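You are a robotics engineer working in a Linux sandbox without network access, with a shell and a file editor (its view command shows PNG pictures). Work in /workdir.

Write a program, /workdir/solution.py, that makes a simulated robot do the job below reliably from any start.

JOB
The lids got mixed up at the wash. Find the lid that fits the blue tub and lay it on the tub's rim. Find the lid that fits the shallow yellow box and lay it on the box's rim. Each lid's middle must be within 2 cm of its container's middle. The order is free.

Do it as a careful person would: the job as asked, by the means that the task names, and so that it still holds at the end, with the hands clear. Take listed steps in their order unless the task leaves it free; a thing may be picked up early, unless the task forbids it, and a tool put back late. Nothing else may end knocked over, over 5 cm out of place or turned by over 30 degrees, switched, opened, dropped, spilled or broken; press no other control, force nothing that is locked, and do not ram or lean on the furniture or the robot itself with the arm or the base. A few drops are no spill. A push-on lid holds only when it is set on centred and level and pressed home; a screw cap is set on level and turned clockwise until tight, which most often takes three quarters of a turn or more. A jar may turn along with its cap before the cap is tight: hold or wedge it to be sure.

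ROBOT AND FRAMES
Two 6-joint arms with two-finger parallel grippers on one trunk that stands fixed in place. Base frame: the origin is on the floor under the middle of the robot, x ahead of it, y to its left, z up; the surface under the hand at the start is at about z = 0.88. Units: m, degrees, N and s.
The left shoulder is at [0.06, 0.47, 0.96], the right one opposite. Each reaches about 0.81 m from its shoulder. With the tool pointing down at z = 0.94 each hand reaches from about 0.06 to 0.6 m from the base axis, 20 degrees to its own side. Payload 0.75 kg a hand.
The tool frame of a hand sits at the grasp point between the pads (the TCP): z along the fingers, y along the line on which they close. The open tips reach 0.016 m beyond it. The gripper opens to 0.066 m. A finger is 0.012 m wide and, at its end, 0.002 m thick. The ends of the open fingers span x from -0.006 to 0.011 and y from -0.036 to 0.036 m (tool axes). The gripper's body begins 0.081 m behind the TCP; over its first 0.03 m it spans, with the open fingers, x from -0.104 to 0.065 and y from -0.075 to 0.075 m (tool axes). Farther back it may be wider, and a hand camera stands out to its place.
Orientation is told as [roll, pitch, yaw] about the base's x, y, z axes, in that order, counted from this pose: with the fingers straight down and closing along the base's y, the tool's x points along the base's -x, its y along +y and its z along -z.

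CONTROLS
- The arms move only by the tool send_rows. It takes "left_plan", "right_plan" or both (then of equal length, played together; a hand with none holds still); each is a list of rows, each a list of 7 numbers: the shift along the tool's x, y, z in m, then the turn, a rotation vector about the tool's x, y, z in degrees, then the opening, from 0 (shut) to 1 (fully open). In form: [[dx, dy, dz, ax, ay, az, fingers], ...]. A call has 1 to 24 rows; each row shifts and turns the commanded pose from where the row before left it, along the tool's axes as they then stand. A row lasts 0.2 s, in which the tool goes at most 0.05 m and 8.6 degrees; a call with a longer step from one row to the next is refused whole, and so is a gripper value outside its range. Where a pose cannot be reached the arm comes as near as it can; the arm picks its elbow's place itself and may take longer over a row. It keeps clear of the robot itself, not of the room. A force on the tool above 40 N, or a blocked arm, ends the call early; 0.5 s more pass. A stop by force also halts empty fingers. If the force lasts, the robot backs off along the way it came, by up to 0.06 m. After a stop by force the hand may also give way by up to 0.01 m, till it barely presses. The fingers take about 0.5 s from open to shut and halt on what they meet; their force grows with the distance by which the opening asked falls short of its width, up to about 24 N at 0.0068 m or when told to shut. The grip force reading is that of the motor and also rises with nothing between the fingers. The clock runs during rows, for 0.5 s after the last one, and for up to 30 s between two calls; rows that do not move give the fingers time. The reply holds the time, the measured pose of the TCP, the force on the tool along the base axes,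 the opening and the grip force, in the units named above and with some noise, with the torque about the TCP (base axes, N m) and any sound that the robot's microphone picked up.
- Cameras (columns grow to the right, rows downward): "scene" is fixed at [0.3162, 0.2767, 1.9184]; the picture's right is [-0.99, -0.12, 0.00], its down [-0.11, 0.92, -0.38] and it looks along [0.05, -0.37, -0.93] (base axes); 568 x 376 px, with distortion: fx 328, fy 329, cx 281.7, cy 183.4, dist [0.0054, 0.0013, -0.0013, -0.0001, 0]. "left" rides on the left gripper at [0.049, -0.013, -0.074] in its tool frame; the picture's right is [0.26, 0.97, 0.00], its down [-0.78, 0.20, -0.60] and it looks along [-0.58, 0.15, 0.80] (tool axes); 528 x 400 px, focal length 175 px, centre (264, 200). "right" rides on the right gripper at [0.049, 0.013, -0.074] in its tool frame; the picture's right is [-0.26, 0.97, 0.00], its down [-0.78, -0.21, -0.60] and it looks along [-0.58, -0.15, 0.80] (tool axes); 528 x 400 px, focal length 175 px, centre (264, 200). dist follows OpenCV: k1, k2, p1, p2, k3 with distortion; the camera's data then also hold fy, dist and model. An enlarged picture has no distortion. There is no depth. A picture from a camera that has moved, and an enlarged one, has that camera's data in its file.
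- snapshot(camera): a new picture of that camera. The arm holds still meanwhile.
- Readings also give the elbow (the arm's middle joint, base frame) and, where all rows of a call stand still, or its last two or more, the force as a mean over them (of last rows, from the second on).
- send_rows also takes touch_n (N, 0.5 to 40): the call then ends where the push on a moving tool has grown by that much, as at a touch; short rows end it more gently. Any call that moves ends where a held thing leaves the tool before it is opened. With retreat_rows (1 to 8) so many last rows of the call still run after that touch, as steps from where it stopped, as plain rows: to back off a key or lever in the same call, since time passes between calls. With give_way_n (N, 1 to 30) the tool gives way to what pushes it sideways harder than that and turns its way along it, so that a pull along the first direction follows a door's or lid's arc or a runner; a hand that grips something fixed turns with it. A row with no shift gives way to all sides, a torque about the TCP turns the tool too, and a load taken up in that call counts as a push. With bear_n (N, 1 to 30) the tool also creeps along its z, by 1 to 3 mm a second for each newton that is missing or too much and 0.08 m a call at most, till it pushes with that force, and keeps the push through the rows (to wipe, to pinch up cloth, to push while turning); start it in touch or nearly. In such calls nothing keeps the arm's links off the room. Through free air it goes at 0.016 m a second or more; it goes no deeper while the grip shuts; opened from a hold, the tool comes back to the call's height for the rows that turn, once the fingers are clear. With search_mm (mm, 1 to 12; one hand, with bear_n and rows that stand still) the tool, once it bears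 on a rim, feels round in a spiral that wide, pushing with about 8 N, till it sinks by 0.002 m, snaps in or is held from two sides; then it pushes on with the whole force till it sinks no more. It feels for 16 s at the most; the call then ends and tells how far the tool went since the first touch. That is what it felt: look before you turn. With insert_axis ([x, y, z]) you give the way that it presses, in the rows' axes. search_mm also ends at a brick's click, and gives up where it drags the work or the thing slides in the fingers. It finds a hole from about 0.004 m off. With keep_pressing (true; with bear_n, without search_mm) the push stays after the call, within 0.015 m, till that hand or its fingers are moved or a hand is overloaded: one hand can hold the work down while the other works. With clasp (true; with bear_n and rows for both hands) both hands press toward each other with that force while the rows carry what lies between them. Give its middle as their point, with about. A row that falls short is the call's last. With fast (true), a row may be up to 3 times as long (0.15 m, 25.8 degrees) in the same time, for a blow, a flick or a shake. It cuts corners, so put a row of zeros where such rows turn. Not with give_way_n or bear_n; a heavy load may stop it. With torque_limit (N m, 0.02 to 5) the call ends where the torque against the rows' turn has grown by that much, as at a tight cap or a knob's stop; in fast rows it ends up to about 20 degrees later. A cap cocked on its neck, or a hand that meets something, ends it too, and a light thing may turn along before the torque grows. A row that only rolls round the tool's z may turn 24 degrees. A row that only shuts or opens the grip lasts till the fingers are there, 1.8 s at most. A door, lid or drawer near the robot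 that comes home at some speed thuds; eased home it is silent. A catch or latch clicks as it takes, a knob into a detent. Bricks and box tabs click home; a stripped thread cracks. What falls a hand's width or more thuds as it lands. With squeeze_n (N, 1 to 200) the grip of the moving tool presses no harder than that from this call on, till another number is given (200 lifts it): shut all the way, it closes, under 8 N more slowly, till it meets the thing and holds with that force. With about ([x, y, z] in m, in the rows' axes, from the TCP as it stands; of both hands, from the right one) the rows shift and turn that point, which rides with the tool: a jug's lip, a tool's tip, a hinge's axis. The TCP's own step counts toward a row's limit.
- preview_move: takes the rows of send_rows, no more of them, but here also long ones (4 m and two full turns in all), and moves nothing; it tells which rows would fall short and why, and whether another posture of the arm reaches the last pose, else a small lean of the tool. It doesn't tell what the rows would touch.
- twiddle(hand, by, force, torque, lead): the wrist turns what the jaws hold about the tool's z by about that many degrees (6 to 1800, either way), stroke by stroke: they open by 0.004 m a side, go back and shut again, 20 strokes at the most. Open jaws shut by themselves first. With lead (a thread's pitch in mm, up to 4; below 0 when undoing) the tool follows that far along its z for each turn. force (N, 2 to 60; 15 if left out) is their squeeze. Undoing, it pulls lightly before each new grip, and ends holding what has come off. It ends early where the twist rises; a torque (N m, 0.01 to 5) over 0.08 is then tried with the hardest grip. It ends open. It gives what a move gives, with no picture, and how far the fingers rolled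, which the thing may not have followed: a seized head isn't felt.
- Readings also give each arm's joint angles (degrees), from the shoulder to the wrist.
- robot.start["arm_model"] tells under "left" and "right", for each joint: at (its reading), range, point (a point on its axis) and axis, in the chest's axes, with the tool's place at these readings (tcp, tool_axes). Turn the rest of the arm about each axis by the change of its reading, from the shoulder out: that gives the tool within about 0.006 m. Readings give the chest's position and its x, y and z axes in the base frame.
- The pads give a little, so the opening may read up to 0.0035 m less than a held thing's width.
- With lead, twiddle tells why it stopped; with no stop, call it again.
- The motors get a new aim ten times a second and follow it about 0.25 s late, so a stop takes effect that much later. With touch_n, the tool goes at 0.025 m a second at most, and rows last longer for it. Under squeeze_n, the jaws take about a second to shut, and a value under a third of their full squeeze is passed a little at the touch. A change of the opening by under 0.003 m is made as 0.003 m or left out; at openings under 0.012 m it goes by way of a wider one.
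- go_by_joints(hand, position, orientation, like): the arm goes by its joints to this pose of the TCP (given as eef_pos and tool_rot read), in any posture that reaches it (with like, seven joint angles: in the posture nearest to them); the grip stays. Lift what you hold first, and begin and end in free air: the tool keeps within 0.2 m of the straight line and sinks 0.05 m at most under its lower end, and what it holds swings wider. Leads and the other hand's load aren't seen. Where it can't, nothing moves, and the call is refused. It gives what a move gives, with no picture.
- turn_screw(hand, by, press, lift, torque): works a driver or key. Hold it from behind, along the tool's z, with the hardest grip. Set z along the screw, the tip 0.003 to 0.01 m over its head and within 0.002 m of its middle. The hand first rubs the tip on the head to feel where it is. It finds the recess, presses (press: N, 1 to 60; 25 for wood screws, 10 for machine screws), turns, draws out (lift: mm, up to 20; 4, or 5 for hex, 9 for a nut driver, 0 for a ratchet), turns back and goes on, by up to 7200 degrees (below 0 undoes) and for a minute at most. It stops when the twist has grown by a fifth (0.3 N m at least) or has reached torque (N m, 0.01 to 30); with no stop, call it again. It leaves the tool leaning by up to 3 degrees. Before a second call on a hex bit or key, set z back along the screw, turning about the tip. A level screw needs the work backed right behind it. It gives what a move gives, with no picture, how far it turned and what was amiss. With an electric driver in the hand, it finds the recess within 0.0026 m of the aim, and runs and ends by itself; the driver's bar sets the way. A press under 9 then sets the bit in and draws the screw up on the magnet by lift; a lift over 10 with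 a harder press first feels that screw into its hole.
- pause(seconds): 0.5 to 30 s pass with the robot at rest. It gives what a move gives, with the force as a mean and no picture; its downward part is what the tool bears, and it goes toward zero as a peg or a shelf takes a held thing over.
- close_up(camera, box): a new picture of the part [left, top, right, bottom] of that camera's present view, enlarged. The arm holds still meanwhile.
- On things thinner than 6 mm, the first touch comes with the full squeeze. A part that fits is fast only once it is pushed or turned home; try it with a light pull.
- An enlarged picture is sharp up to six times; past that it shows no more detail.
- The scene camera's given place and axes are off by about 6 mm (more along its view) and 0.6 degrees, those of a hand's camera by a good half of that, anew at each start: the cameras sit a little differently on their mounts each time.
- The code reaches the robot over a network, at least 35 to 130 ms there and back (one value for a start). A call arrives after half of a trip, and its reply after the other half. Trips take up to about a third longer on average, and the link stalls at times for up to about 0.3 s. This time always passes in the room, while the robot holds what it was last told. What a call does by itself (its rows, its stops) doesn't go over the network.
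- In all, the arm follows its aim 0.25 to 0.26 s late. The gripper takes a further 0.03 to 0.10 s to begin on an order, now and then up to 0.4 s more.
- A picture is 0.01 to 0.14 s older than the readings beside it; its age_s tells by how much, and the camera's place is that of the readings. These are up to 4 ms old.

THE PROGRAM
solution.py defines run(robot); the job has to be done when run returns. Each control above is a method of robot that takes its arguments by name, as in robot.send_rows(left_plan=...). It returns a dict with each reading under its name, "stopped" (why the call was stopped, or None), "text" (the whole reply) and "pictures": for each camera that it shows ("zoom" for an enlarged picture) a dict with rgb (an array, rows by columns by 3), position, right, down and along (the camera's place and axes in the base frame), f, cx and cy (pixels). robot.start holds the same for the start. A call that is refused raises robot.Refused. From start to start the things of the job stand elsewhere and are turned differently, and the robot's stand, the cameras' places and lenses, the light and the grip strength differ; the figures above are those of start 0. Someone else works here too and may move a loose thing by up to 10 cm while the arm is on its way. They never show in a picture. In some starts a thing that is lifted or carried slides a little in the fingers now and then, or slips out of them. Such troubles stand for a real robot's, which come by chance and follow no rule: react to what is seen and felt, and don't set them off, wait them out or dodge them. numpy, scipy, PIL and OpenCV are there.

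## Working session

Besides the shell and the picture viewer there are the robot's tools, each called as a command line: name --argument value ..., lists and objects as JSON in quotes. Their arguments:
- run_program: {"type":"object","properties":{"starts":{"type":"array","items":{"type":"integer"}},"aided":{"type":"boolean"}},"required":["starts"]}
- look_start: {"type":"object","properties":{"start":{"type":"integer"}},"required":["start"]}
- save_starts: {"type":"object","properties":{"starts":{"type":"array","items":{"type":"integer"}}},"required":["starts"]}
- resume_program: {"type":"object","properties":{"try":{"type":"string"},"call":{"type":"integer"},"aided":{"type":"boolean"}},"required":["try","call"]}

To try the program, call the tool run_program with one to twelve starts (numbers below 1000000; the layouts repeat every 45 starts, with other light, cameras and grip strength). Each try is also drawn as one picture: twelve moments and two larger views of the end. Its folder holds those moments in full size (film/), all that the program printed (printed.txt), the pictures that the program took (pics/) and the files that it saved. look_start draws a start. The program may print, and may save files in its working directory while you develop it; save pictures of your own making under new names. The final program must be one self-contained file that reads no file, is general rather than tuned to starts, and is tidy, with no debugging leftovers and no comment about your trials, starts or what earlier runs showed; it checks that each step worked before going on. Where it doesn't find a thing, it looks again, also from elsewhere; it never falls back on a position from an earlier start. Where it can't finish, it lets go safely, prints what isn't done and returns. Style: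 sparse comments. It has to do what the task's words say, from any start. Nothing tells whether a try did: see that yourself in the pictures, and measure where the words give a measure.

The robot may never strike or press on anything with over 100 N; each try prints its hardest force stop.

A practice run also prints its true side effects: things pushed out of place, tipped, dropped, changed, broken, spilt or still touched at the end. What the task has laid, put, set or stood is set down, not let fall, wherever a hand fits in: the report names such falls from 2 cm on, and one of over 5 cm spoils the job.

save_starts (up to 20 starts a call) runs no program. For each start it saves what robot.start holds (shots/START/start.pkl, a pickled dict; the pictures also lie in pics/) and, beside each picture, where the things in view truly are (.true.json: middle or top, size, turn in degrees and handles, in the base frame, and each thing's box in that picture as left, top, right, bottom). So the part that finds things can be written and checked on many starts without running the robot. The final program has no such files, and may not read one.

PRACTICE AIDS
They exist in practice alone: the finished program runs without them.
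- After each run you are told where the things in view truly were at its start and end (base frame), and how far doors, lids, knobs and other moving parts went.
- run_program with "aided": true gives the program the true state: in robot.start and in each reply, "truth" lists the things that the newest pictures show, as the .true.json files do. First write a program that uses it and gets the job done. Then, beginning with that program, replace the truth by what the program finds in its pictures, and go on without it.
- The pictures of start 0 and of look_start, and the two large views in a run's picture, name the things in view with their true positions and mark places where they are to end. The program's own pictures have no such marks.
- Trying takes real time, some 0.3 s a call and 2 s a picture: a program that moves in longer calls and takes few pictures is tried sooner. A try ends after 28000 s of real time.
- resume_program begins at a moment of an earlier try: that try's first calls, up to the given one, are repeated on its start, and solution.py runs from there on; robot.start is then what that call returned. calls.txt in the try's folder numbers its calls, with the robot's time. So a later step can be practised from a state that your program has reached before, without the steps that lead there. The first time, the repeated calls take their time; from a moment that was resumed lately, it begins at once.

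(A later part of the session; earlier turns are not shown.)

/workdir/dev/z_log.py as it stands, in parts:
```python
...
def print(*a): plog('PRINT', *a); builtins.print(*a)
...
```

```bash
cd /workdir; sed -n 420,830p solution.py
```

```text
def slewed(tool, degrees):
    return Pose(tool.p, rot_z(degrees) @ tool.R)


def plan_grasp(arms, lid, container, others, height):
    """The arm, pinch and way round with the most room at both ends of the carry."""
    prisms = obstacles(others + [container, lid])
    later = obstacles(others + [container, lid], lifted=lid)
    options = []
    for side, grip, cost in edge_grips(lid):
        take = take_pose(lid, grip)
        ways = [(arm, bend) for arm in arms for bend in (1, -1) if arm.slack(arm.solve(take, bend)) > 2]
        if not ways:
            continue
        gap = min(clearance(take, prisms), clearance(backed_off(take), prisms))
        if gap < 0.006 or clearance(take, []) < TABLE_GAP or clearance(take, obstacles([container]), OPEN_TIPS) < 0:
            continue
        # Close to the robot the counter is least likely to be cluttered.
        cost += crowding(gap) + 10 * max(0, np.hypot(*backed_off(take, 0.09).p[:2]) - 0.45)
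        for end in (0, 1):
            give = lay_pose(container, lid, grip, side, end) @ grip
            for arm, bend in ways:
                slack = min(arm.slack(arm.solve(pose, bend)) for pose in (take, slewed(give, -4), slewed(give, 4)))
                if slack > 1:
                    gap = min(clearance(give, later), clearance(backed_off(give), later))
                    if gap > 0.006:
                        total = cost + crowding(gap) + 0.7 * (arm.sign * grip.R[2, 1] < 0)
                        options.append((Grasp(arm, bend, grip, side, end, total + 1.5 * straining(slack)), take, give))
    best = None
    for grasp, take, give in sorted(options, key=lambda option: option[0].cost):
        if best and grasp.cost >= best.cost:
            break
        ready = backed_off(take)
        path = [aloft(ready, height), ready + UP * SURVEY_RISE, ready, take, carried(take, height),
                carried(give, height), give, backed_off(give), carried(backed_off(give), height)]
        slack = grasp.arm.path_slack(path, grasp.bend)
        grasp.cost += 0.3 * straining(slack)
        if slack > 2 and (best is None or grasp.cost < best.cost):
            best = grasp
    return best


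@dataclass
class Push:
    arm: Arm
    bend: int
    above: Pose
    start: Pose
    finish: Pose
    cost: float


def plan_push(arms, start, finish, things):
    """Shut fingers, pointing steeply down, whose leading edge goes from one point to another."""
    prisms = obstacles(things)
    way = (finish - start) / np.linalg.norm(finish - start)
    section = np.array([[-0.009, 0, 0.003], [0.011, 0, 0.003], [0.001, -0.005, 0.003], [0.001, 0.005, 0.003]])
    options = []
    for pitch, slant, roll in itertools.product((50, 60, 72, 85), range(-180, 180, 20), (0, 90, -90, 180)):
        if abs(slant) > 100 and pitch < 72:
            continue
        R = tool_axes(heading(way) + slant, pitch, roll)
        edge = max(section @ R.T, key=lambda point: point @ way)
        ends = [Pose(start - edge, R), Pose(finish - edge, R)]
        gap = min(clearance(pose, prisms) for pose in ends)
        if gap < 0.006:
            continue
        for arm, bend, rise in itertools.product(arms, (1, -1), (UP, R[:, 2] / R[2, 2])):
            poses = [ends[0] + rise * PUSH_RISE] + ends
            slack = min(arm.slack(arm.solve(pose, bend)) for pose in poses)
            if slack > 2:
                cost = (straining(slack) + crowding(gap) + ((pitch - 68) / 15) ** 2 + abs(slant) / 60
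                        + 0.3 * (roll % 180 != 0))
                options.append(Push(arm, bend, *poses, cost))
    for push in sorted(options, key=lambda option: option.cost):
        if push.arm.path_slack([push.above, push.start, push.finish], push.bend) > 2:
            return push
    return None


# Corners round one finger in the tool frame, with y counted from its pad.
FINGER = np.array([(-0.008, -0.002, 0.02), (-0.008, 0.005, 0.02), (0.013, -0.002, 0.02), (0.013, 0.005, 0.02),
                   (0.022, 0.035, -0.03), (0.022, 0.07, -0.05), (-0.03, 0.07, -0.075), (-0.03, -0.002, -0.075)])


def colour_cast(rgb):
    """Channel gains that make the greyish parts of a picture grey, and the level at which it burns out."""
    pixels = rgb[::4, ::4].reshape(-1, 3) + 1
    white = max(225, np.percentile(pixels.min(axis=1), 99))
    pixels = pixels[(pixels.max(axis=1) < white - 10) & (pixels.max(axis=1) > 70)]
    gains = np.ones(3)
    for limit in (1.6, 1.35, 1.25):
        grey = pixels[(pixels * gains).max(axis=1) < limit * (pixels * gains).min(axis=1)]
        if len(grey) > 300:
            gains = np.median(grey[:, 1:2] / grey, axis=0)
    return gains, white


class View:
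    """A picture with its camera."""

    def __init__(self, picture, cast=None):
        axes = np.stack([picture['right'], picture['down'], picture['along']], axis=1)
        self.pose = Pose(np.array(picture['position'], float), Rotation.from_matrix(axes).as_matrix())
        self.focal = np.array([picture['f'], picture.get('fy', picture['f'])])
        self.centre = np.array([picture['cx'], picture['cy']])
        self.dist = picture.get('dist', np.zeros(5))
        rgb = np.asarray(picture['rgb'], np.float32)
        self.size = np.array(rgb.shape[1::-1])
        self.cast = gains, white = cast or colour_cast(rgb)
        unburnt = np.clip((white - 5 - rgb) / 35, 0, 1)
        self.rgb = (rgb * (1 + unburnt * (gains - 1))).astype(np.float32)
        self.free = np.pad(np.ones(self.size[::-1] - 4, np.uint8), 2)

    def project(self, points):
        local = (points - self.pose.p) @ self.pose.R
        x, y = np.moveaxis(local[..., :2] / np.maximum(local[..., 2:], 1e-3), -1, 0)
        k1, k2, p1, p2, k3 = self.dist
        r = np.minimum(x * x + y * y, 2)
        gain = 1 + r * (k1 + r * (k2 + r * k3)) + 2 * (p1 * y + p2 * x)
        return np.stack([x * gain + p2 * r, y * gain + p1 * r], axis=-1) * self.focal + self.centre - 0.5

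    def shows(self, pixels):
        column, row = np.moveaxis(np.clip(pixels + 0.5, 0, self.size - 1).astype(int), -1, 0)
        return self.free[row, column] > 0

    def hide_fingers(self, tool, width):
        for sign in (-1, 1):
            corners = self.project(tool.apply((FINGER + [0, width / 2, 0]) * [1, sign, 1]))
            cv2.fillConvexPoly(self.free, cv2.convexHull(corners.astype(np.int32)), 0)


def sample(image, pixels):
    return cv2.remap(image, pixels.astype(np.float32), None, cv2.INTER_LINEAR, borderMode=cv2.BORDER_REPLICATE)


def tint(rgb, colour):
    """How clearly pixels have the colour, from 0 to 1."""
    r, g, b = np.moveaxis(rgb, -1, 0)
    excess = 0.96 * b - np.maximum(r, g) + 2 if colour == 'blue' else g - b - 1.2 * np.abs(r - g)
    return np.clip((excess - 7) / (0.12 * rgb.max(axis=-1) + 3), 0, 1)


def outline(thing, inset=0.0, depth=0.0, count=120):
    """Points round a level rectangle in the thing's frame, and the outward direction at each."""
    points, outward = [], []
    for side in range(4):
        R = rot_z(90 * side)
        along = np.linspace(-1, 1, count) * (thing.half(side + 1) - inset - 0.007)
        points.append(R[:, 0] * (thing.half(side) - inset) + np.outer(along, R[:, 1]) - UP * depth)
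        outward.append(np.tile(R[:, 0], (count, 1)))
    return np.concatenate(points), np.concatenate(outward)


def sighted_through(thing, points, eye):
    """Whether the lines from points to an eye, all in the thing's frame, cross its top."""
    share = points[:, 2] / (points[:, 2] - eye[2] + 1e-9)
    crossing = points + share[:, None] * (eye - points)
    return (share > -0.05) & (share < 1) & np.all(np.abs(crossing[:, :2]) < [thing.half(0), thing.half(1)], axis=1)


def visible_edges(thing, pose, view, cover):
    """The thing's edges that face the camera and are not hidden under cover."""
    eye = pose.inverse().apply(view.pose.p)
    parts = [outline(thing)]
    points, outward = outline(thing, depth=thing.height)
    facing = np.sum((eye - points) * outward, axis=1) > 0
    parts.append((points[facing], outward[facing]))
    if thing.hollow:
        parts.append(outline(thing, WALL))
        points, outward = outline(thing, WALL, thing.height - WALL)
        open_to_view = sighted_through(thing, points, eye)
        parts.append((points[open_to_view], outward[open_to_view]))
    points, outward = (np.concatenate(part) for part in zip(*parts))
    pixels = view.project(pose.apply(points))
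    keep = view.shows(pixels)
    if cover:
        to_cover = cover.pose.inverse()
        keep &= ~sighted_through(cover, (to_cover @ pose).apply(points), to_cover.apply(view.pose.p))
    spacing = np.linalg.norm(np.diff(pixels, axis=0, append=pixels[-1:]), axis=1)
    run = np.cumsum(keep * ndimage.median_filter(spacing, 3))
    picked = np.unique(np.searchsorted(run, np.linspace(0, run[-1], 240)[1:-1]))
    return points[picked], outward[picked]


def edge_steps(view, thing, pose, points, outward, span):
    """Search across each edge point for sharp steps with the thing's colour on their inner side.

    Returns the search directions, the steps' offsets and weights, and the colour just inside each point.
    """
    pixels = view.project(pose.apply(points))
    tangents = view.project(pose.apply(points + 0.001 * np.cross(UP, outward))) - pixels
    tangents /= np.linalg.norm(tangents, axis=1, keepdims=True) + 1e-9
    normals = tangents[:, ::-1] * [1, -1]

    def inside(others):
        return np.sum((pixels - view.project(pose.apply(others))) * normals, axis=1)

    normals *= np.sign(inside(points * [0.5, 0.5, 0]))[:, None]
    offsets = np.arange(-span - 45, span + 6)
    lines = pixels[:, None] + normals[:, None] * offsets[:, None]
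    rgb = np.mean([sample(view.rgb, lines + tangents[:, None] * k) for k in (-3, -1.5, 0, 1.5, 3)], axis=0)
    slope = ndimage.gaussian_filter1d(rgb, 0.7, axis=1, order=1)
    sharp = np.linalg.norm(slope - ndimage.median_filter(slope, (1, 13, 1)), axis=2)
    strength = np.clip((sharp - 1.5) / (sharp + 3), 0, 1)
    glare = 0.6 * np.clip((rgb.min(axis=2) - view.cast[1] + 35) / 15, 0, 1)
    colour = np.roll(ndimage.maximum_filter1d(np.maximum(tint(rgb, thing.colour), glare), 3, axis=1), 3, axis=1)
    before, after = np.roll(sharp, 1, axis=1), np.roll(sharp, -1, axis=1)
    weights = strength * (0.1 + 0.9 * colour) * (sharp > before) * (sharp >= after)
    if not thing.hollow:
        # A lid's top is plain: steps with further steps inside them belong to something else.
        top = points * [1, 1, 0]
        clutter = np.cumsum(np.maximum(strength - 0.25, 0), axis=1)
        backs = np.clip(inside(top), 0, 15) + 4, np.clip(inside(top - 0.04 * outward), 4, 45)
        columns = [np.maximum(np.arange(len(offsets)) - back.astype(int)[:, None], 0) for back in backs]
        near, far = (np.take_along_axis(clutter, at, 1) for at in columns)
        weights *= 0.2 + 0.8 * np.exp(-1.5 * np.maximum(near - far, 0))
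    weights *= (np.abs(offsets) <= span) & view.shows(lines)
    peaks = offsets + 0.5 * (before - after) / np.minimum(before + after - 2 * sharp, -1e-6)
    best = np.argsort(-weights, axis=1)[:, :4 + span // 15]
    return normals, np.take_along_axis(peaks, best, 1), np.take_along_axis(weights, best, 1), colour[:, span + 45]


@dataclass
class Fit:
    """score is about the share of the outline that lies on edges; support leaves out where it seems hidden."""
    u: np.ndarray
    pose: Pose
    score: float
    support: float

    @property
    def good(self):
        return self.score > 0.17 and self.support > 0.42

    @property
    def sure(self):
        return self.good and self.score > 0.3


@dataclass
class Leeway:
    """How a pose may be off: standard deviations of shifts, and of turns about a pivot."""
    pivot: np.ndarray
    shifts: np.ndarray
    degrees: tuple

    def moved(self, pose, u):
        R = turn(np.radians(self.degrees) * u[3:])
        return Pose(self.pivot + R @ (pose.p - self.pivot) + u[:3] @ self.shifts, R @ pose.R)


def match(view, thing, guess, leeway, cover, whole, base, blurs, span=None):
    """Distinct fits near guess moved by base, best first, from random draws of edge steps."""
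    noise = 2.5
    pose = leeway.moved(guess, base)
    points, outward = visible_edges(thing, pose, view, cover)
    if len(points) < 20:
        return []
    nudged = [leeway.moved(guess, base + 0.01 * axis) for axis in np.eye(6)]
    pixels = view.project(pose.apply(points))
    rates = np.stack([view.project(other.apply(points)) - pixels for other in nudged], axis=2) / 0.01
    span = span or int(np.clip(2.5 * np.percentile(np.linalg.norm(rates, axis=2), 80), 8, 110))
    normals, peaks, weights, colour = edge_steps(view, thing, pose, points, outward, span)
    rates = np.einsum('ni,nik->nk', normals, rates)
    likely = np.exp(-0.5 * peaks ** 2 / (2 * np.sum(rates ** 2, axis=1, keepdims=True) + 4))
    chances = (likely * weights ** 2).ravel() + 1e-12
    drawn = np.random.default_rng(0).choice(len(chances), (60 + 8 * span, 6), p=chances / chances.sum())
    rows = rates[drawn // peaks.shape[1]]
    trials = rows.transpose(0, 2, 1) @ np.linalg.solve(rows @ rows.transpose(0, 2, 1) + 2 * np.eye(6),
                                                       peaks.ravel()[drawn][..., None])
    trials = base + np.vstack([np.zeros(6), trials[..., 0]])
    for blur in blurs:
        misses = (peaks - ((trials - base) @ rates.T)[..., None]).astype(np.float32)
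        pulls = weights * np.exp(-0.5 * np.minimum((misses / blur) ** 2, 50))
        nearest = pulls.argmax(axis=2)[..., None]
        miss, pull = (np.take_along_axis(values, nearest, 2)[..., 0] for values in (misses, pulls))
        weighted = pull[:, None] * rates.T / noise ** 2
        information = weighted @ rates + np.eye(6)
        trials = trials + np.linalg.solve(information, weighted @ miss[..., None] - trials[..., None])[..., 0]
    scores = pull.sum(axis=1) / (len(points) + 20) - 0.007 * np.sum(trials ** 2, axis=1)
    sides = np.hstack([outward[:, :2], -outward[:, :2]]) > 0.5
    scores += whole * np.min(pull @ sides / (sides.sum(axis=0) + 1), axis=1) ** 2
    fits = []
    for k in np.argsort(-scores)[:100]:
        if all(np.abs(rates @ (trials[k] - other.u)).mean() > 2.5 for other in fits):
            support = pull[k].sum() / (0.1 + 0.9 * colour).sum()
            fits.append(Fit(trials[k], leeway.moved(guess, trials[k]), scores[k], support))
    return fits


def fit(view, thing, guess, leeway, cover=None, whole=0.0):
    """The pose near a guess at which the thing's edges best match the picture.

    whole is extra weight on the worst side, for when it takes all four to tell the distance.
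    """
    near = partial(match, view, thing, guess, leeway, cover, whole)
    fits = near(np.zeros(6), (6, 4, 3, 3))
    for count, span, blurs in (8, 20, (4, 3, 2, 2)), (4, 10, (2, 1.5, 1.5)), (3, 6, (1.5, 1.2, 1, 1)):
        fits = [new for old in fits[:count] for new in near(old.u, blurs, span)[:1]]
        fits.sort(key=lambda result: -result.score)
    return fits[0] if fits else Fit(np.zeros(6), guess, 0, 0)


def sight_leeway(view, pose, across, height, tilt, yaw):
    """Leeway of a pose seen from above, where a change of height runs along the line of sight."""
    sight = view.pose.p - pose.p
    return Leeway(pose.p, np.array([[across, 0, 0], [0, across, 0], sight / sight[2] * height]), (tilt, tilt, yaw))


def sightings(view, thing, count=3):
    """Rough level poses of the best rectangles of the thing's colour and size anywhere within reach."""
    cell = 0.003
    grid = np.stack(np.meshgrid(np.arange(0.12, 0.9, cell), np.arange(-0.8, 0.8, cell), 0), axis=-1)[:, :, 0]
    radius = int(thing.length / cell * 0.65)
    around = np.stack(np.meshgrid(*[np.arange(-radius, radius + 1) * cell] * 2, 0), axis=-1)[:, :, 0]
    best = np.zeros(grid.shape[:2] + (3,))
    for z in TABLE + np.array([0.01, 0.07, 0.13, 0.19]):
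        pixels = view.project(grid + UP * z)
        rgb = cv2.GaussianBlur(sample(view.rgb, pixels), (0, 0), 0.8)
        colour = (tint(rgb, thing.colour) * view.shows(pixels)).astype(np.float32)
        # Slopes are squared as complex numbers, so that opposite ones add up and crossing ones cancel.
        slopes = np.sum((np.gradient(rgb, axis=1) + 1j * np.gradient(rgb, axis=0)) ** 2, axis=2)
        slopes *= cv2.dilate(colour, np.ones((3, 3))) / (np.abs(slopes) + 150)
        for yaw in range(0, 180, 6):
            beyond = np.abs(around @ rot_z(yaw))[..., :2] - [thing.half(0), thing.half(1)]
            border = np.exp(-0.5 * (beyond.max(axis=2) / 0.004) ** 2)
            border *= np.sign(beyond[..., 0] - beyond[..., 1]) / border.sum()
            body = (beyond.max(axis=2) < 0) * 1.0
            edges = cv2.filter2D((slopes * np.exp(-2j * np.radians(yaw))).real.astype(np.float32), -1, border)
            score = edges * np.sqrt(np.maximum(cv2.filter2D(colour, -1, body / body.sum()), 0))
            better = score > best[..., 0]
            best[better] = np.stack(np.broadcast_arrays(score[better], z, yaw), axis=1)
    poses = []
    while len(poses) < count and best[..., 0].max() > 0.08:
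        at = np.unravel_index(best[..., 0].argmax(), grid.shape[:2])
        pose = Pose(grid[at] + UP * best[at][1], rot_z(best[at][2]))
        poses.append(pose)
        for z in np.unique(best[..., 1]):
            spot = pose.p + (view.pose.p - pose.p) * (z - pose.p[2]) / (view.pose.p[2] - pose.p[2])
            best[(best[..., 1] == z) & (np.linalg.norm((grid - spot)[..., :2], axis=2) < 0.5 * thing.width), 0] = 0
    return poses


def seen_grip(view, lid, pose, grip):
    """The grip moved to where the upper finger shows on the top of the held lid."""
    steps = np.linspace(-0.04, 0.04, 81)
    along, across = np.meshgrid(steps, steps)
    shifts = along[..., None] * grip.R[:, 2] + across[..., None] * grip.R[:, 0]
    points = (grip.apply([0, 0, TIP]) + shifts) * [1, 1, 0]
    on_lid = np.all(np.abs(points[..., :2]) < [lid.half(0) - 0.002, lid.half(1) - 0.002], axis=2)
    rgb = sample(view.rgb, view.project(pose.apply(points)))
    contrast = np.linalg.norm(rgb - np.median(rgb[on_lid], axis=0), axis=2) * (1 - 0.8 * tint(rgb, lid.colour))
    covered = np.clip(contrast / np.percentile(contrast[on_lid], 99) * 6 - 2, -1, 1) * on_lid
    wedge = (along < 0) & (np.abs(across) < 0.005 - 0.3 * along)
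    overlap = cv2.filter2D(covered, -1, wedge * 1.0, borderType=cv2.BORDER_CONSTANT)
    best = np.unravel_index(overlap.argmax(), overlap.shape)
    return grip + shifts[best] if overlap[best] > 30 and np.linalg.norm(shifts[best]) < 0.022 else grip


def share_in_view(view, thing, pose):
    """How much of the outline is in the picture with room to spare, with weight on the worst side."""
    sides = view.shows(view.project(pose.apply(outline(thing, -0.012, count=12)[0]))).reshape(4, -1).mean(axis=1)
    return (sides.mean() + sides.min()) / 2


def merit(view, thing, result):
    """A fit's score, less for a thing that is partly out of view or whose colour goes on beyond its outline."""
    band = np.zeros_like(view.free)
    for inset, value in (-0.022, 1), (-0.004, 0):
        corners = np.concatenate([outline(thing, inset, depth, 2)[0] for depth in (0, thing.depth)])
        pixels = view.project(result.pose.apply(corners)).round().astype(np.int32)
        cv2.fillConvexPoly(band, cv2.convexHull(pixels), value)
    colours = tint(view.rgb[band * view.free > 0], thing.colour)
    return result.score * (1 - colours.sum() / (len(colours) + 1)) ** 2 * share_in_view(view, thing, result.pose)


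@dataclass
class Find:
    """A thing's pose by one look, and how much that counts."""
    look: int
    pose: Pose
    weight: float


def recognise(look, view, thing, spot):
    """The thing at a spot, lengthwise or crosswise, or None. A partly hidden one is easily mistaken."""
    fits = [fit(view, thing, slewed(spot, yaw), sight_leeway(view, spot, 0.018, 0.06, 0, 6)) for yaw in (0, 90)]
    fits = [result for result in fits if result.good and result.pose.p[2] > TABLE - 0.035]
    if not fits:
        return None
    best = max(fits, key=lambda result: merit(view, thing, result) * result.support)
    trust = (0.8 if look else 1) * (1 if best.score > 0.75 * best.support else 0.35)
    return Find(look, best.pose, trust * merit(view, thing, best))


def agreeing(finds):
    """For each find, the weightiest find of each look that agrees with it, in the order of the looks."""
    finds = sorted(finds, key=lambda find: (find.look, find.weight))
    return [list({other.look: other for other in finds if other.pose.gap(find.pose)[0] < 0.06
                  and abs((other.pose.yaw - find.pose.yaw + 90) % 180 - 90) < 20}.values()) for find in finds]


def weight(finds):
    return sum(find.weight for find in finds)


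class Scene:
    """The fixed camera."""
```

```bash
cd /workdir; sed -n 830,1224p solution.py
```

```text
    """The fixed camera."""

    def __init__(self, robot):
        self.robot = robot
        self.shift = np.zeros(3)
        self.whole = None

    def view(self, picture, cast=None):
        return View({**picture, 'position': picture['position'] + self.shift}, cast)

    def overview(self):
        self.whole = self.view(self.robot.snapshot(camera='scene')['pictures']['scene'])
        return self.whole

    def zoom(self, thing, pose):
        pixels = self.whole.project(pose.apply(outline(thing, -0.06, count=2)[0]))
        box = np.clip([pixels.min(axis=0), pixels.max(axis=0)], 0, self.whole.size).astype(int)
        if np.min(box[1] - box[0]) < 25:
            return self.overview()
        reply = self.robot.close_up(camera='scene', box=box.ravel().tolist())
        return self.view(reply['pictures']['zoom'], self.whole.cast)

    def locate(self, thing, guess, *spreads, cover=None):
        view = self.zoom(thing, guess)
        return fit(view, thing, guess, sight_leeway(view, guess, *spreads), cover)

    def along_sight(self, pose, rise):
        sight = self.whole.pose.p - pose.p
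        return pose + sight / sight[2] * rise


# For each round of attempts, the weight at which a search ends. A retry takes several looks that agree.
CONVINCING = (0.24, 0.6, 0.9, 1.2)
CENTRED = 0.007
TOLERANCE = 0.016


class Job:
    def __init__(self, robot):
        self.robot = robot
        self.mishaps = (Trouble, robot.Refused)
        readings = dict(robot.start)
        self.arms = [Arm(robot, side, readings) for side in ('left', 'right')]
        self.scene = Scene(robot)
        containers = [Thing('blue tub', 'blue', 0.14, 0.1, 0.056, True),
                      Thing('yellow box', 'yellow', 0.22, 0.15, 0.031, True)]
        self.pairs = [(container, lid_for(container)) for container in containers]
        self.laid = set()

    @property
    def things(self):
        return [thing for pair in self.pairs for thing in pair if thing.pose]

    @property
    def height(self):
        """The height for carrying."""
        return max([thing.pose.p[2] for thing in self.things], default=TABLE + 0.08) + CARRY_RISE

    def hand_view(self, arm):
        view = View(self.robot.snapshot(camera=arm.side)['pictures'][arm.side])
        view.hide_fingers(arm.pose, arm.width)
        return view

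    def looks(self, thing):
        """Further and further looks for a colour and size, each as a list of (picture, place) pairs."""
        yield [(self.scene.zoom(thing, spot), spot) for spot in sightings(self.scene.overview(), thing)]
        for y, arm in itertools.product((0.2, 0.4, 0), self.arms):
            arm.swing_to(watch_pose(arm, np.array([0.44, -arm.sign * y, TABLE])), 1)
            view = self.hand_view(arm)
            arm.park()
            yield [(view, spot) for spot in sightings(view, thing)]

    def search(self, container, lid, convincing):
        """Find the two separate things that best fit the shapes of a container and its lid."""
        def apart(a, b):
            level = self.scene.along_sight(a[0].pose, b[0].pose.p[2] - a[0].pose.p[2])
            return level.gap(b[0].pose)[0] > 0.75 * container.width

        finds, best = {container: [], lid: []}, None
        for look, places in enumerate(self.looks(container)):
            for thing in finds:
                finds[thing] += filter(None, (recognise(look, view, thing, spot) for view, spot in places))
            choices = [pair for pair in itertools.product(*map(agreeing, finds.values())) if apart(*pair)]
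            best = max(choices, key=lambda pair: sum(map(weight, pair)), default=None)
            if best and min(map(weight, best)) > convincing:
                break
        if not best:
            raise Trouble(f'the {container.name} and its lid are not both in sight')
        for thing, group in zip(finds, best):
            closer = max((self.scene.locate(thing, find.pose, 0.02, 0.03, 0, 4) for find in group),
                         key=lambda result: result.score)
            thing.pose = closer.pose if closer.sure else max(group, key=lambda find: find.weight).pose
        if not container.raised:
            self.ground(container)
        for thing in finds:
            thing.stand = thing.pose + -UP * thing.depth if thing.raised else None

    def ground(self, container):
        """Put a container on the table. The first time, part of its miss is laid to the camera's height."""
        if not self.scene.shift.any():
            self.scene.shift = UP * 0.6 * (TABLE + container.height - container.pose.p[2])
            for thing in self.things:
                thing.pose += self.scene.shift
        container.pose = self.scene.along_sight(container.pose, TABLE + container.height - container.pose.p[2])

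    def lookout(self, arm, bend, thing, start, pitches=(0,)):
        """A pose near start and as high from which the hand's camera sees the thing well."""
        view = self.hand_view(arm)
        across = rot_z(heading(start.R[:, 2]))[:, 1]
        options = []
        for pitch, x, y in itertools.product(pitches, *[np.linspace(-0.12, 0.12, 13)] * 2):
            pose = Pose(start.p + [x, y, 0], turn(np.radians(pitch) * across) @ start.R)
            share = share_in_view(view, thing, arm.pose @ pose.inverse() @ thing.pose)
            options.append((share - 0.004 * pitch - 2 * np.hypot(x, y), pose))
        for _, pose in sorted(options, key=lambda option: -option[0]):
            if arm.path_slack([pose, start], bend) > 2:
                return pose
        return start

    def hand_fit(self, arm, thing, shift, degrees, behind):
        leeway = Leeway(arm.pose.apply([0, 0, -behind]), np.eye(3) * shift, (degrees,) * 3)
        return fit(self.hand_view(arm), thing, arm.pose @ arm.tool.inverse() @ thing.pose, leeway)

    def survey(self, arm, thing, shift, degrees, behind=0.0):
        """The tool's pose as the hand's camera tells it from a thing, or None."""
        result = self.hand_fit(arm, thing, shift, degrees, behind)
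        return thing.pose @ result.pose.inverse() @ arm.pose if result.sure else None

    def place_tool(self, arm, thing, shift, degrees):
        tool = self.survey(arm, thing, shift, degrees, arm.hand)
        if not tool:
            raise Trouble(f'the {thing.name} is not where it was seen')
        arm.tool = tool

    def approach(self, arm, bend, thing, start, pitches=(0,)):
        """Swing over a thing, place the tool by it, and go to start."""
        arm.swing_to(self.lookout(arm, bend, thing, start, pitches), bend)
        self.place_tool(arm, thing, 0.02, 3)
        arm.move(start)

    def let_go(self, arm, opening=1.0):
        """Opening lowers the under finger, and the lid's edge with it."""
        arm.set_jaws(opening, 5)
        arm.move(backed_off(arm.tool), 0.01)
        arm.move(carried(arm.tool, self.height))

    def take(self, grasp, lid):
        arm, take = grasp.arm, take_pose(lid, grasp.grip)
        ready = backed_off(take)
        self.approach(arm, grasp.bend, lid, aloft(ready, self.height), (0, 10, 20, 30))
        arm.reach(ready + UP * SURVEY_RISE)
        self.place_tool(arm, lid, 0.005, 1.5)
        arm.reach(ready)
        try:
            for _ in range(3):
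                arm.reach(take, 0.01)
                arm.set_jaws(0.25, 4)
                arm.set_jaws(0)
                if FLANGE + 0.001 < arm.width < LID_THICKNESS + 0.004:
                    return
                # The pads have caught the thin flange or nothing, so the tool is further back than it seemed.
                arm.set_jaws(1, 5)
                arm.tool = backed_off(arm.tool, 0.012)
            raise Trouble(f'the pinch does not catch the {lid.name}')
        except self.mishaps:
            self.let_go(arm)
            raise

    def check_hold(self, grasp, lid, across, height, degrees):
        """Place the tool and its grip by the scene camera's view of the held lid, if there is such a view."""
        arm = grasp.arm
        if arm.width < FLANGE / 2:
            raise Trouble(f'the {lid.name} has slipped out')
        guess = arm.tool @ grasp.grip.inverse()
        view = self.scene.zoom(lid, guess)
        leeway = sight_leeway(view, arm.tool, across, height, degrees, 2 * degrees)
        result = fit(view, lid, guess, leeway, whole=0.3 if height else 0)
        if result.good:
            grasp.grip = seen_grip(view, lid, result.pose, grasp.grip)
            arm.tool = result.pose @ grasp.grip
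        return result.good

    def seen_past(self, container, lid, pose, across=0.001):
        """The container as the scene camera sees it near its place, past its lid at pose."""
        return self.scene.locate(container, container.pose, across, 0, 0, 1, cover=replace(lid, pose=pose))

    def aim(self, grasp, container, lid):
        """Place the held lid and the container relative to each other."""
        arm = grasp.arm
        above = carried(lay_pose(container, lid, grasp.grip, grasp.side, grasp.end) @ grasp.grip, self.height)
        lookout = self.lookout(arm, grasp.bend, container, above)
        arm.move(above)
        arm.move(lookout)
        seen = self.check_hold(grasp, lid, 0.02, 0.02, 4)
        held = arm.tool @ grasp.grip.inverse()
        if seen and self.seen_past(container, lid, held).good:
            return
        tool = self.survey(arm, container, 0.02, 3)
        if not tool or seen and tool.gap(arm.tool)[0] > 0.03:
            raise Trouble(f'the {container.name} is not where it was seen')
        if seen:
            container.pose = (arm.tool @ tool.inverse() @ container.pose).levelled()
            closer = self.seen_past(container, lid, held, 0.006)
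            container.pose = closer.pose if closer.sure else container.pose
        else:
            arm.tool = tool

    def gauge(self, grasp, container):
        """Correct the held lid's height over the container from the side. From above it shows only as size."""
        arm = grasp.arm
        tool = self.survey(arm, container, (0.003, 0.003, 0.008), 1.5)
        if tool:
            seen, believed = ((pose @ grasp.grip.inverse()).p[2] for pose in (tool, arm.tool))
            arm.tool = self.scene.along_sight(arm.tool, np.clip(seen - believed, -0.025, 0.025))

    def hover(self, grasp, lid, pose, rise):
        """Bring the held lid to a height over a pose, and give where it has got to as seen from there."""
        arm, goal = grasp.arm, pose + UP * rise
        arm.move(goal @ grasp.grip, 0.002 + 0.4 * rise)
        self.check_hold(grasp, lid, 0.008 if rise > 0.02 else 0.005, 0, 1.5)
        return goal.inverse() @ arm.tool @ grasp.grip.inverse()

    def lower(self, grasp, lid, pose, onto=None):
        """Bring the held lid down to just above a pose; pressing on would shove what it is laid on."""
        grasp.arm.move(carried(pose @ grasp.grip, self.height))
        self.hover(grasp, lid, pose, 0.045)
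        if onto:
            self.gauge(grasp, onto)
        self.hover(grasp, lid, pose, 0.022)
        for _ in range(4):
            self.hover(grasp, lid, pose, 0.011)
            off = self.hover(grasp, lid, pose, 0.005)
            along, aside, _ = off.p @ rot_z(90 * grasp.side)
            if abs(along) < 0.006 and abs(aside) < 0.003 and abs(off.yaw) < 2.5:
                break
        if np.linalg.norm(off.p) > 0.012 or max(off.tilt, abs(off.yaw)) > 8:
            raise Trouble(f'the {lid.name} does not get to its place')

    def bring(self, container, lid):
        """Carry a lid to its container's rim, or else back to where it was."""
        others = [thing for thing in self.things if thing not in (container, lid)]
        grasp = plan_grasp(self.arms, lid, container, others, self.height)
        if not grasp:
            raise Trouble(f'no hand can take the {lid.name} to the rim')
        arm = grasp.arm
        self.take(grasp, lid)
        take, error, home = arm.tool, arm.error, arm.tool @ grasp.grip.inverse()
        try:
            arm.move(take + UP * 0.035, 0.012)
            arm.move(carried(take, self.height))
            self.aim(grasp, container, lid)
            laid = lay_pose(container, lid, grasp.grip, grasp.side, grasp.end)
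            self.lower(grasp, lid, laid, container)
            if not (self.seen_past(container, lid, laid).good or self.survey(arm, container, 0.004, 1.5)):
                raise Trouble(f'the {container.name} is no longer under its lid')
        except self.mishaps:
            with suppress(*self.mishaps):
                arm.move(carried(arm.tool, self.height))
                if arm.width > FLANGE / 2:
                    arm.error = error
                    self.lower(grasp, lid, home)
            self.let_go(arm)
            raise
        lid.pose = resting(laid, container)
        self.laid.add(lid)
        self.let_go(arm, 0.55 if laid.tilt < 5 else 1)

    def push(self, container, lid):
        """Push the lid's most overhanging edge home with shut fingers."""
        offset = container.pose.inverse().apply(lid.pose.p)[:2]
        side = int(np.argmax([*offset, *-offset]))
        outward = container.pose.R @ rot_z(90 * side)[:, 0]

        def way_left():
            return (lid.pose.p - container.pose.p) @ outward

        edge = lid.pose.at_height(container.pose.p[2] + 0.002).p + outward * lid.half(side)
        push = plan_push(self.arms, edge + outward * PUSH_GAP, edge - outward * way_left(), self.things)
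        if not push:
            raise Trouble(f'no hand can push the {lid.name} further')
        arm = push.arm
        self.approach(arm, push.bend, lid, push.above)
        arm.set_jaws(0)
        try:
            arm.reach(push.start, 0.02)
            stroke = PUSH_GAP + way_left() - 0.01
            for _ in range(4):
                arm.move(arm.tool + -outward * stroke, 0.005)
                guess = lid.pose + -outward * min(stroke, way_left())
                result = self.scene.locate(lid, guess, 0.012, 0.002, 2, 7)
                lid.pose = resting(result.pose if result.good else guess, container)
                if not result.good or way_left() < 0.002:
                    break
                stroke = way_left()
        finally:
            arm.move(arm.tool + (outward + UP) * 0.015, 0.008)
            arm.move(push.above)

    def withdraw(self):
        for arm in self.arms:
            if not arm.parked:
                if arm.tool.p[2] < self.height + SWING_RISE - 0.01:
                    with suppress(*self.mishaps):
                        arm.move(arm.tool.at_height(self.height + SWING_RISE))
                arm.park()
                arm.set_jaws(1)

    def follow(self, container, lid):
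        """Little of a covered container shows, so it takes clear signs to believe that it has moved."""
        view = self.scene.zoom(container, container.pose)
        stayed, moved = (fit(view, container, container.pose, sight_leeway(view, container.pose, *spreads), lid)
                         for spreads in ((0.002, 0, 0, 1), (0.015, 0, 0, 5)))
        clearly = not stayed.good and moved.score > max(0.4, stayed.score + 0.2)
        if clearly and moved.pose.gap(container.pose)[0] > 0.013:
            container.pose = moved.pose

    def likeliest(self, rivals):
        """Of things that may be at one place, the one that a hand's camera sees there, if any."""
        place = rivals[0].pose.p
        arm = min(self.arms, key=lambda arm: arm.sign * place[1])
        arm.swing_to(watch_pose(arm, place), 1)
        fits = {thing: self.hand_fit(arm, thing, 0.02, 3, arm.hand) for thing in rivals}
        arm.park()
        best = max(fits, key=lambda thing: fits[thing].score)
        return best if fits[best].sure else None

    def miss(self, container, lid):
        """Measure a laid lid afresh, flat or with a corner dipped in, and tell how far it is off centre."""
        self.withdraw()
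        guess = resting(lid.pose, container)
        view = self.scene.zoom(lid, guess)
        flat = fit(view, lid, guess, sight_leeway(view, guess, 0.012, 0.002, 3.5, 7))
        bare = fit(view, container, guess, sight_leeway(view, guess, 0.012, 0.005, 0, 7))
        dips = (tipped(guess, corner, np.zeros(3), 22) for corner in (55, 125, 235, 305))
        dipped = max((fit(view, lid, dip, sight_leeway(view, guess, 0.012, 0.005, 7, 5)) for dip in dips),
                     key=lambda result: result.score)
        if flat.good and flat.score > bare.score:
            rivals = [replace(lid, pose=flat.pose.levelled())]
        else:
            rivals = [container, replace(lid, pose=guess)]
        # From above, a tilt hardly shows.
        if dipped.sure and dipped.pose.tilt > TIPPED and dipped.score > flat.score + 0.08:
            rivals.append(replace(lid, pose=dipped.pose))
        found = len(rivals) > 1 and self.likeliest(rivals) or rivals[0]
        if found is container:
            self.laid.discard(lid)
            raise Trouble(f'the {lid.name} is not seen on the rim')
        lid.pose = found.pose
        self.follow(container, lid)
        return np.linalg.norm((lid.pose.p - container.pose.p)[:2])

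    def attempt(self, container, lid, convincing):
        self.withdraw()
        if lid not in self.laid:
            self.search(container, lid, convincing)
            for other in self.pairs:
                if not other[0].pose:
                    with suppress(Trouble):
                        self.search(*other, convincing)
            self.bring(container, lid)
        for _ in range(4):
            miss = self.miss(container, lid)
            if lid.pose.tilt > TIPPED:
                self.bring(container, lid)
            elif miss > CENTRED:
                self.push(container, lid)
            else:
                break

    def unfinished(self):
        left = []
        for container, lid in self.pairs:
            with suppress(*self.mishaps):
                if lid in self.laid and self.miss(container, lid) < TOLERANCE and lid.pose.tilt < TIPPED:
                    continue
            left.append((container, lid))
        return left


def run(robot):
    job = Job(robot)
    left = job.pairs
    for convincing in CONVINCING:
        for container, lid in left:
            try:
                job.attempt(container, lid, convincing)
            except job.mishaps as mishap:
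                print(f'{container.name}: {mishap}')
        left = job.unfinished()
        if not left:
            break
    with suppress(*job.mishaps):
        job.withdraw()
    for container, _ in left:
        print(f'Not done: the lid does not lie centred on the {container.name}.')
```

```bash
cd /workdir; awk 'length>120{print FILENAME": "FNR}' solution.py; python -m pyflakes solution.py 2>&1 | head; python -m pycodestyle --max-line-length=120 solution.py 2>&1 | head; python - <<'E'
import ast,re
s=open('/workdir/solution.py').read()
t=ast.parse(s)
names=set()
for n in ast.walk(t):
    if isinstance(n,(ast.FunctionDef,ast.ClassDef)): names.add(n.name)
    if isinstance(n,ast.Assign):
        for x in n.targets:
            if isinstance(x,ast.Name) and x.id.isupper(): names.add(x.id)
    if isinstance(n,(ast.Import,ast.ImportFrom)):
        for a in n.names: names.add(a.asname or a.name)
for n in sorted(names):
    if len(re.findall(r'\b'+re.escape(n)+r'\b',s))<2: print('unused',n)
print(re.findall(r'open\(|truth|pickle|imwrite|\.save',s))
E
cp solution.py tmp/final_pre.py; ls runs | tail -3
```

```text
python3.13: No module named pyflakes
python3.13: No module named pycodestyle
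unused __add__
unused __matmul__
[]
046_start27
046_start49
046_start65
```

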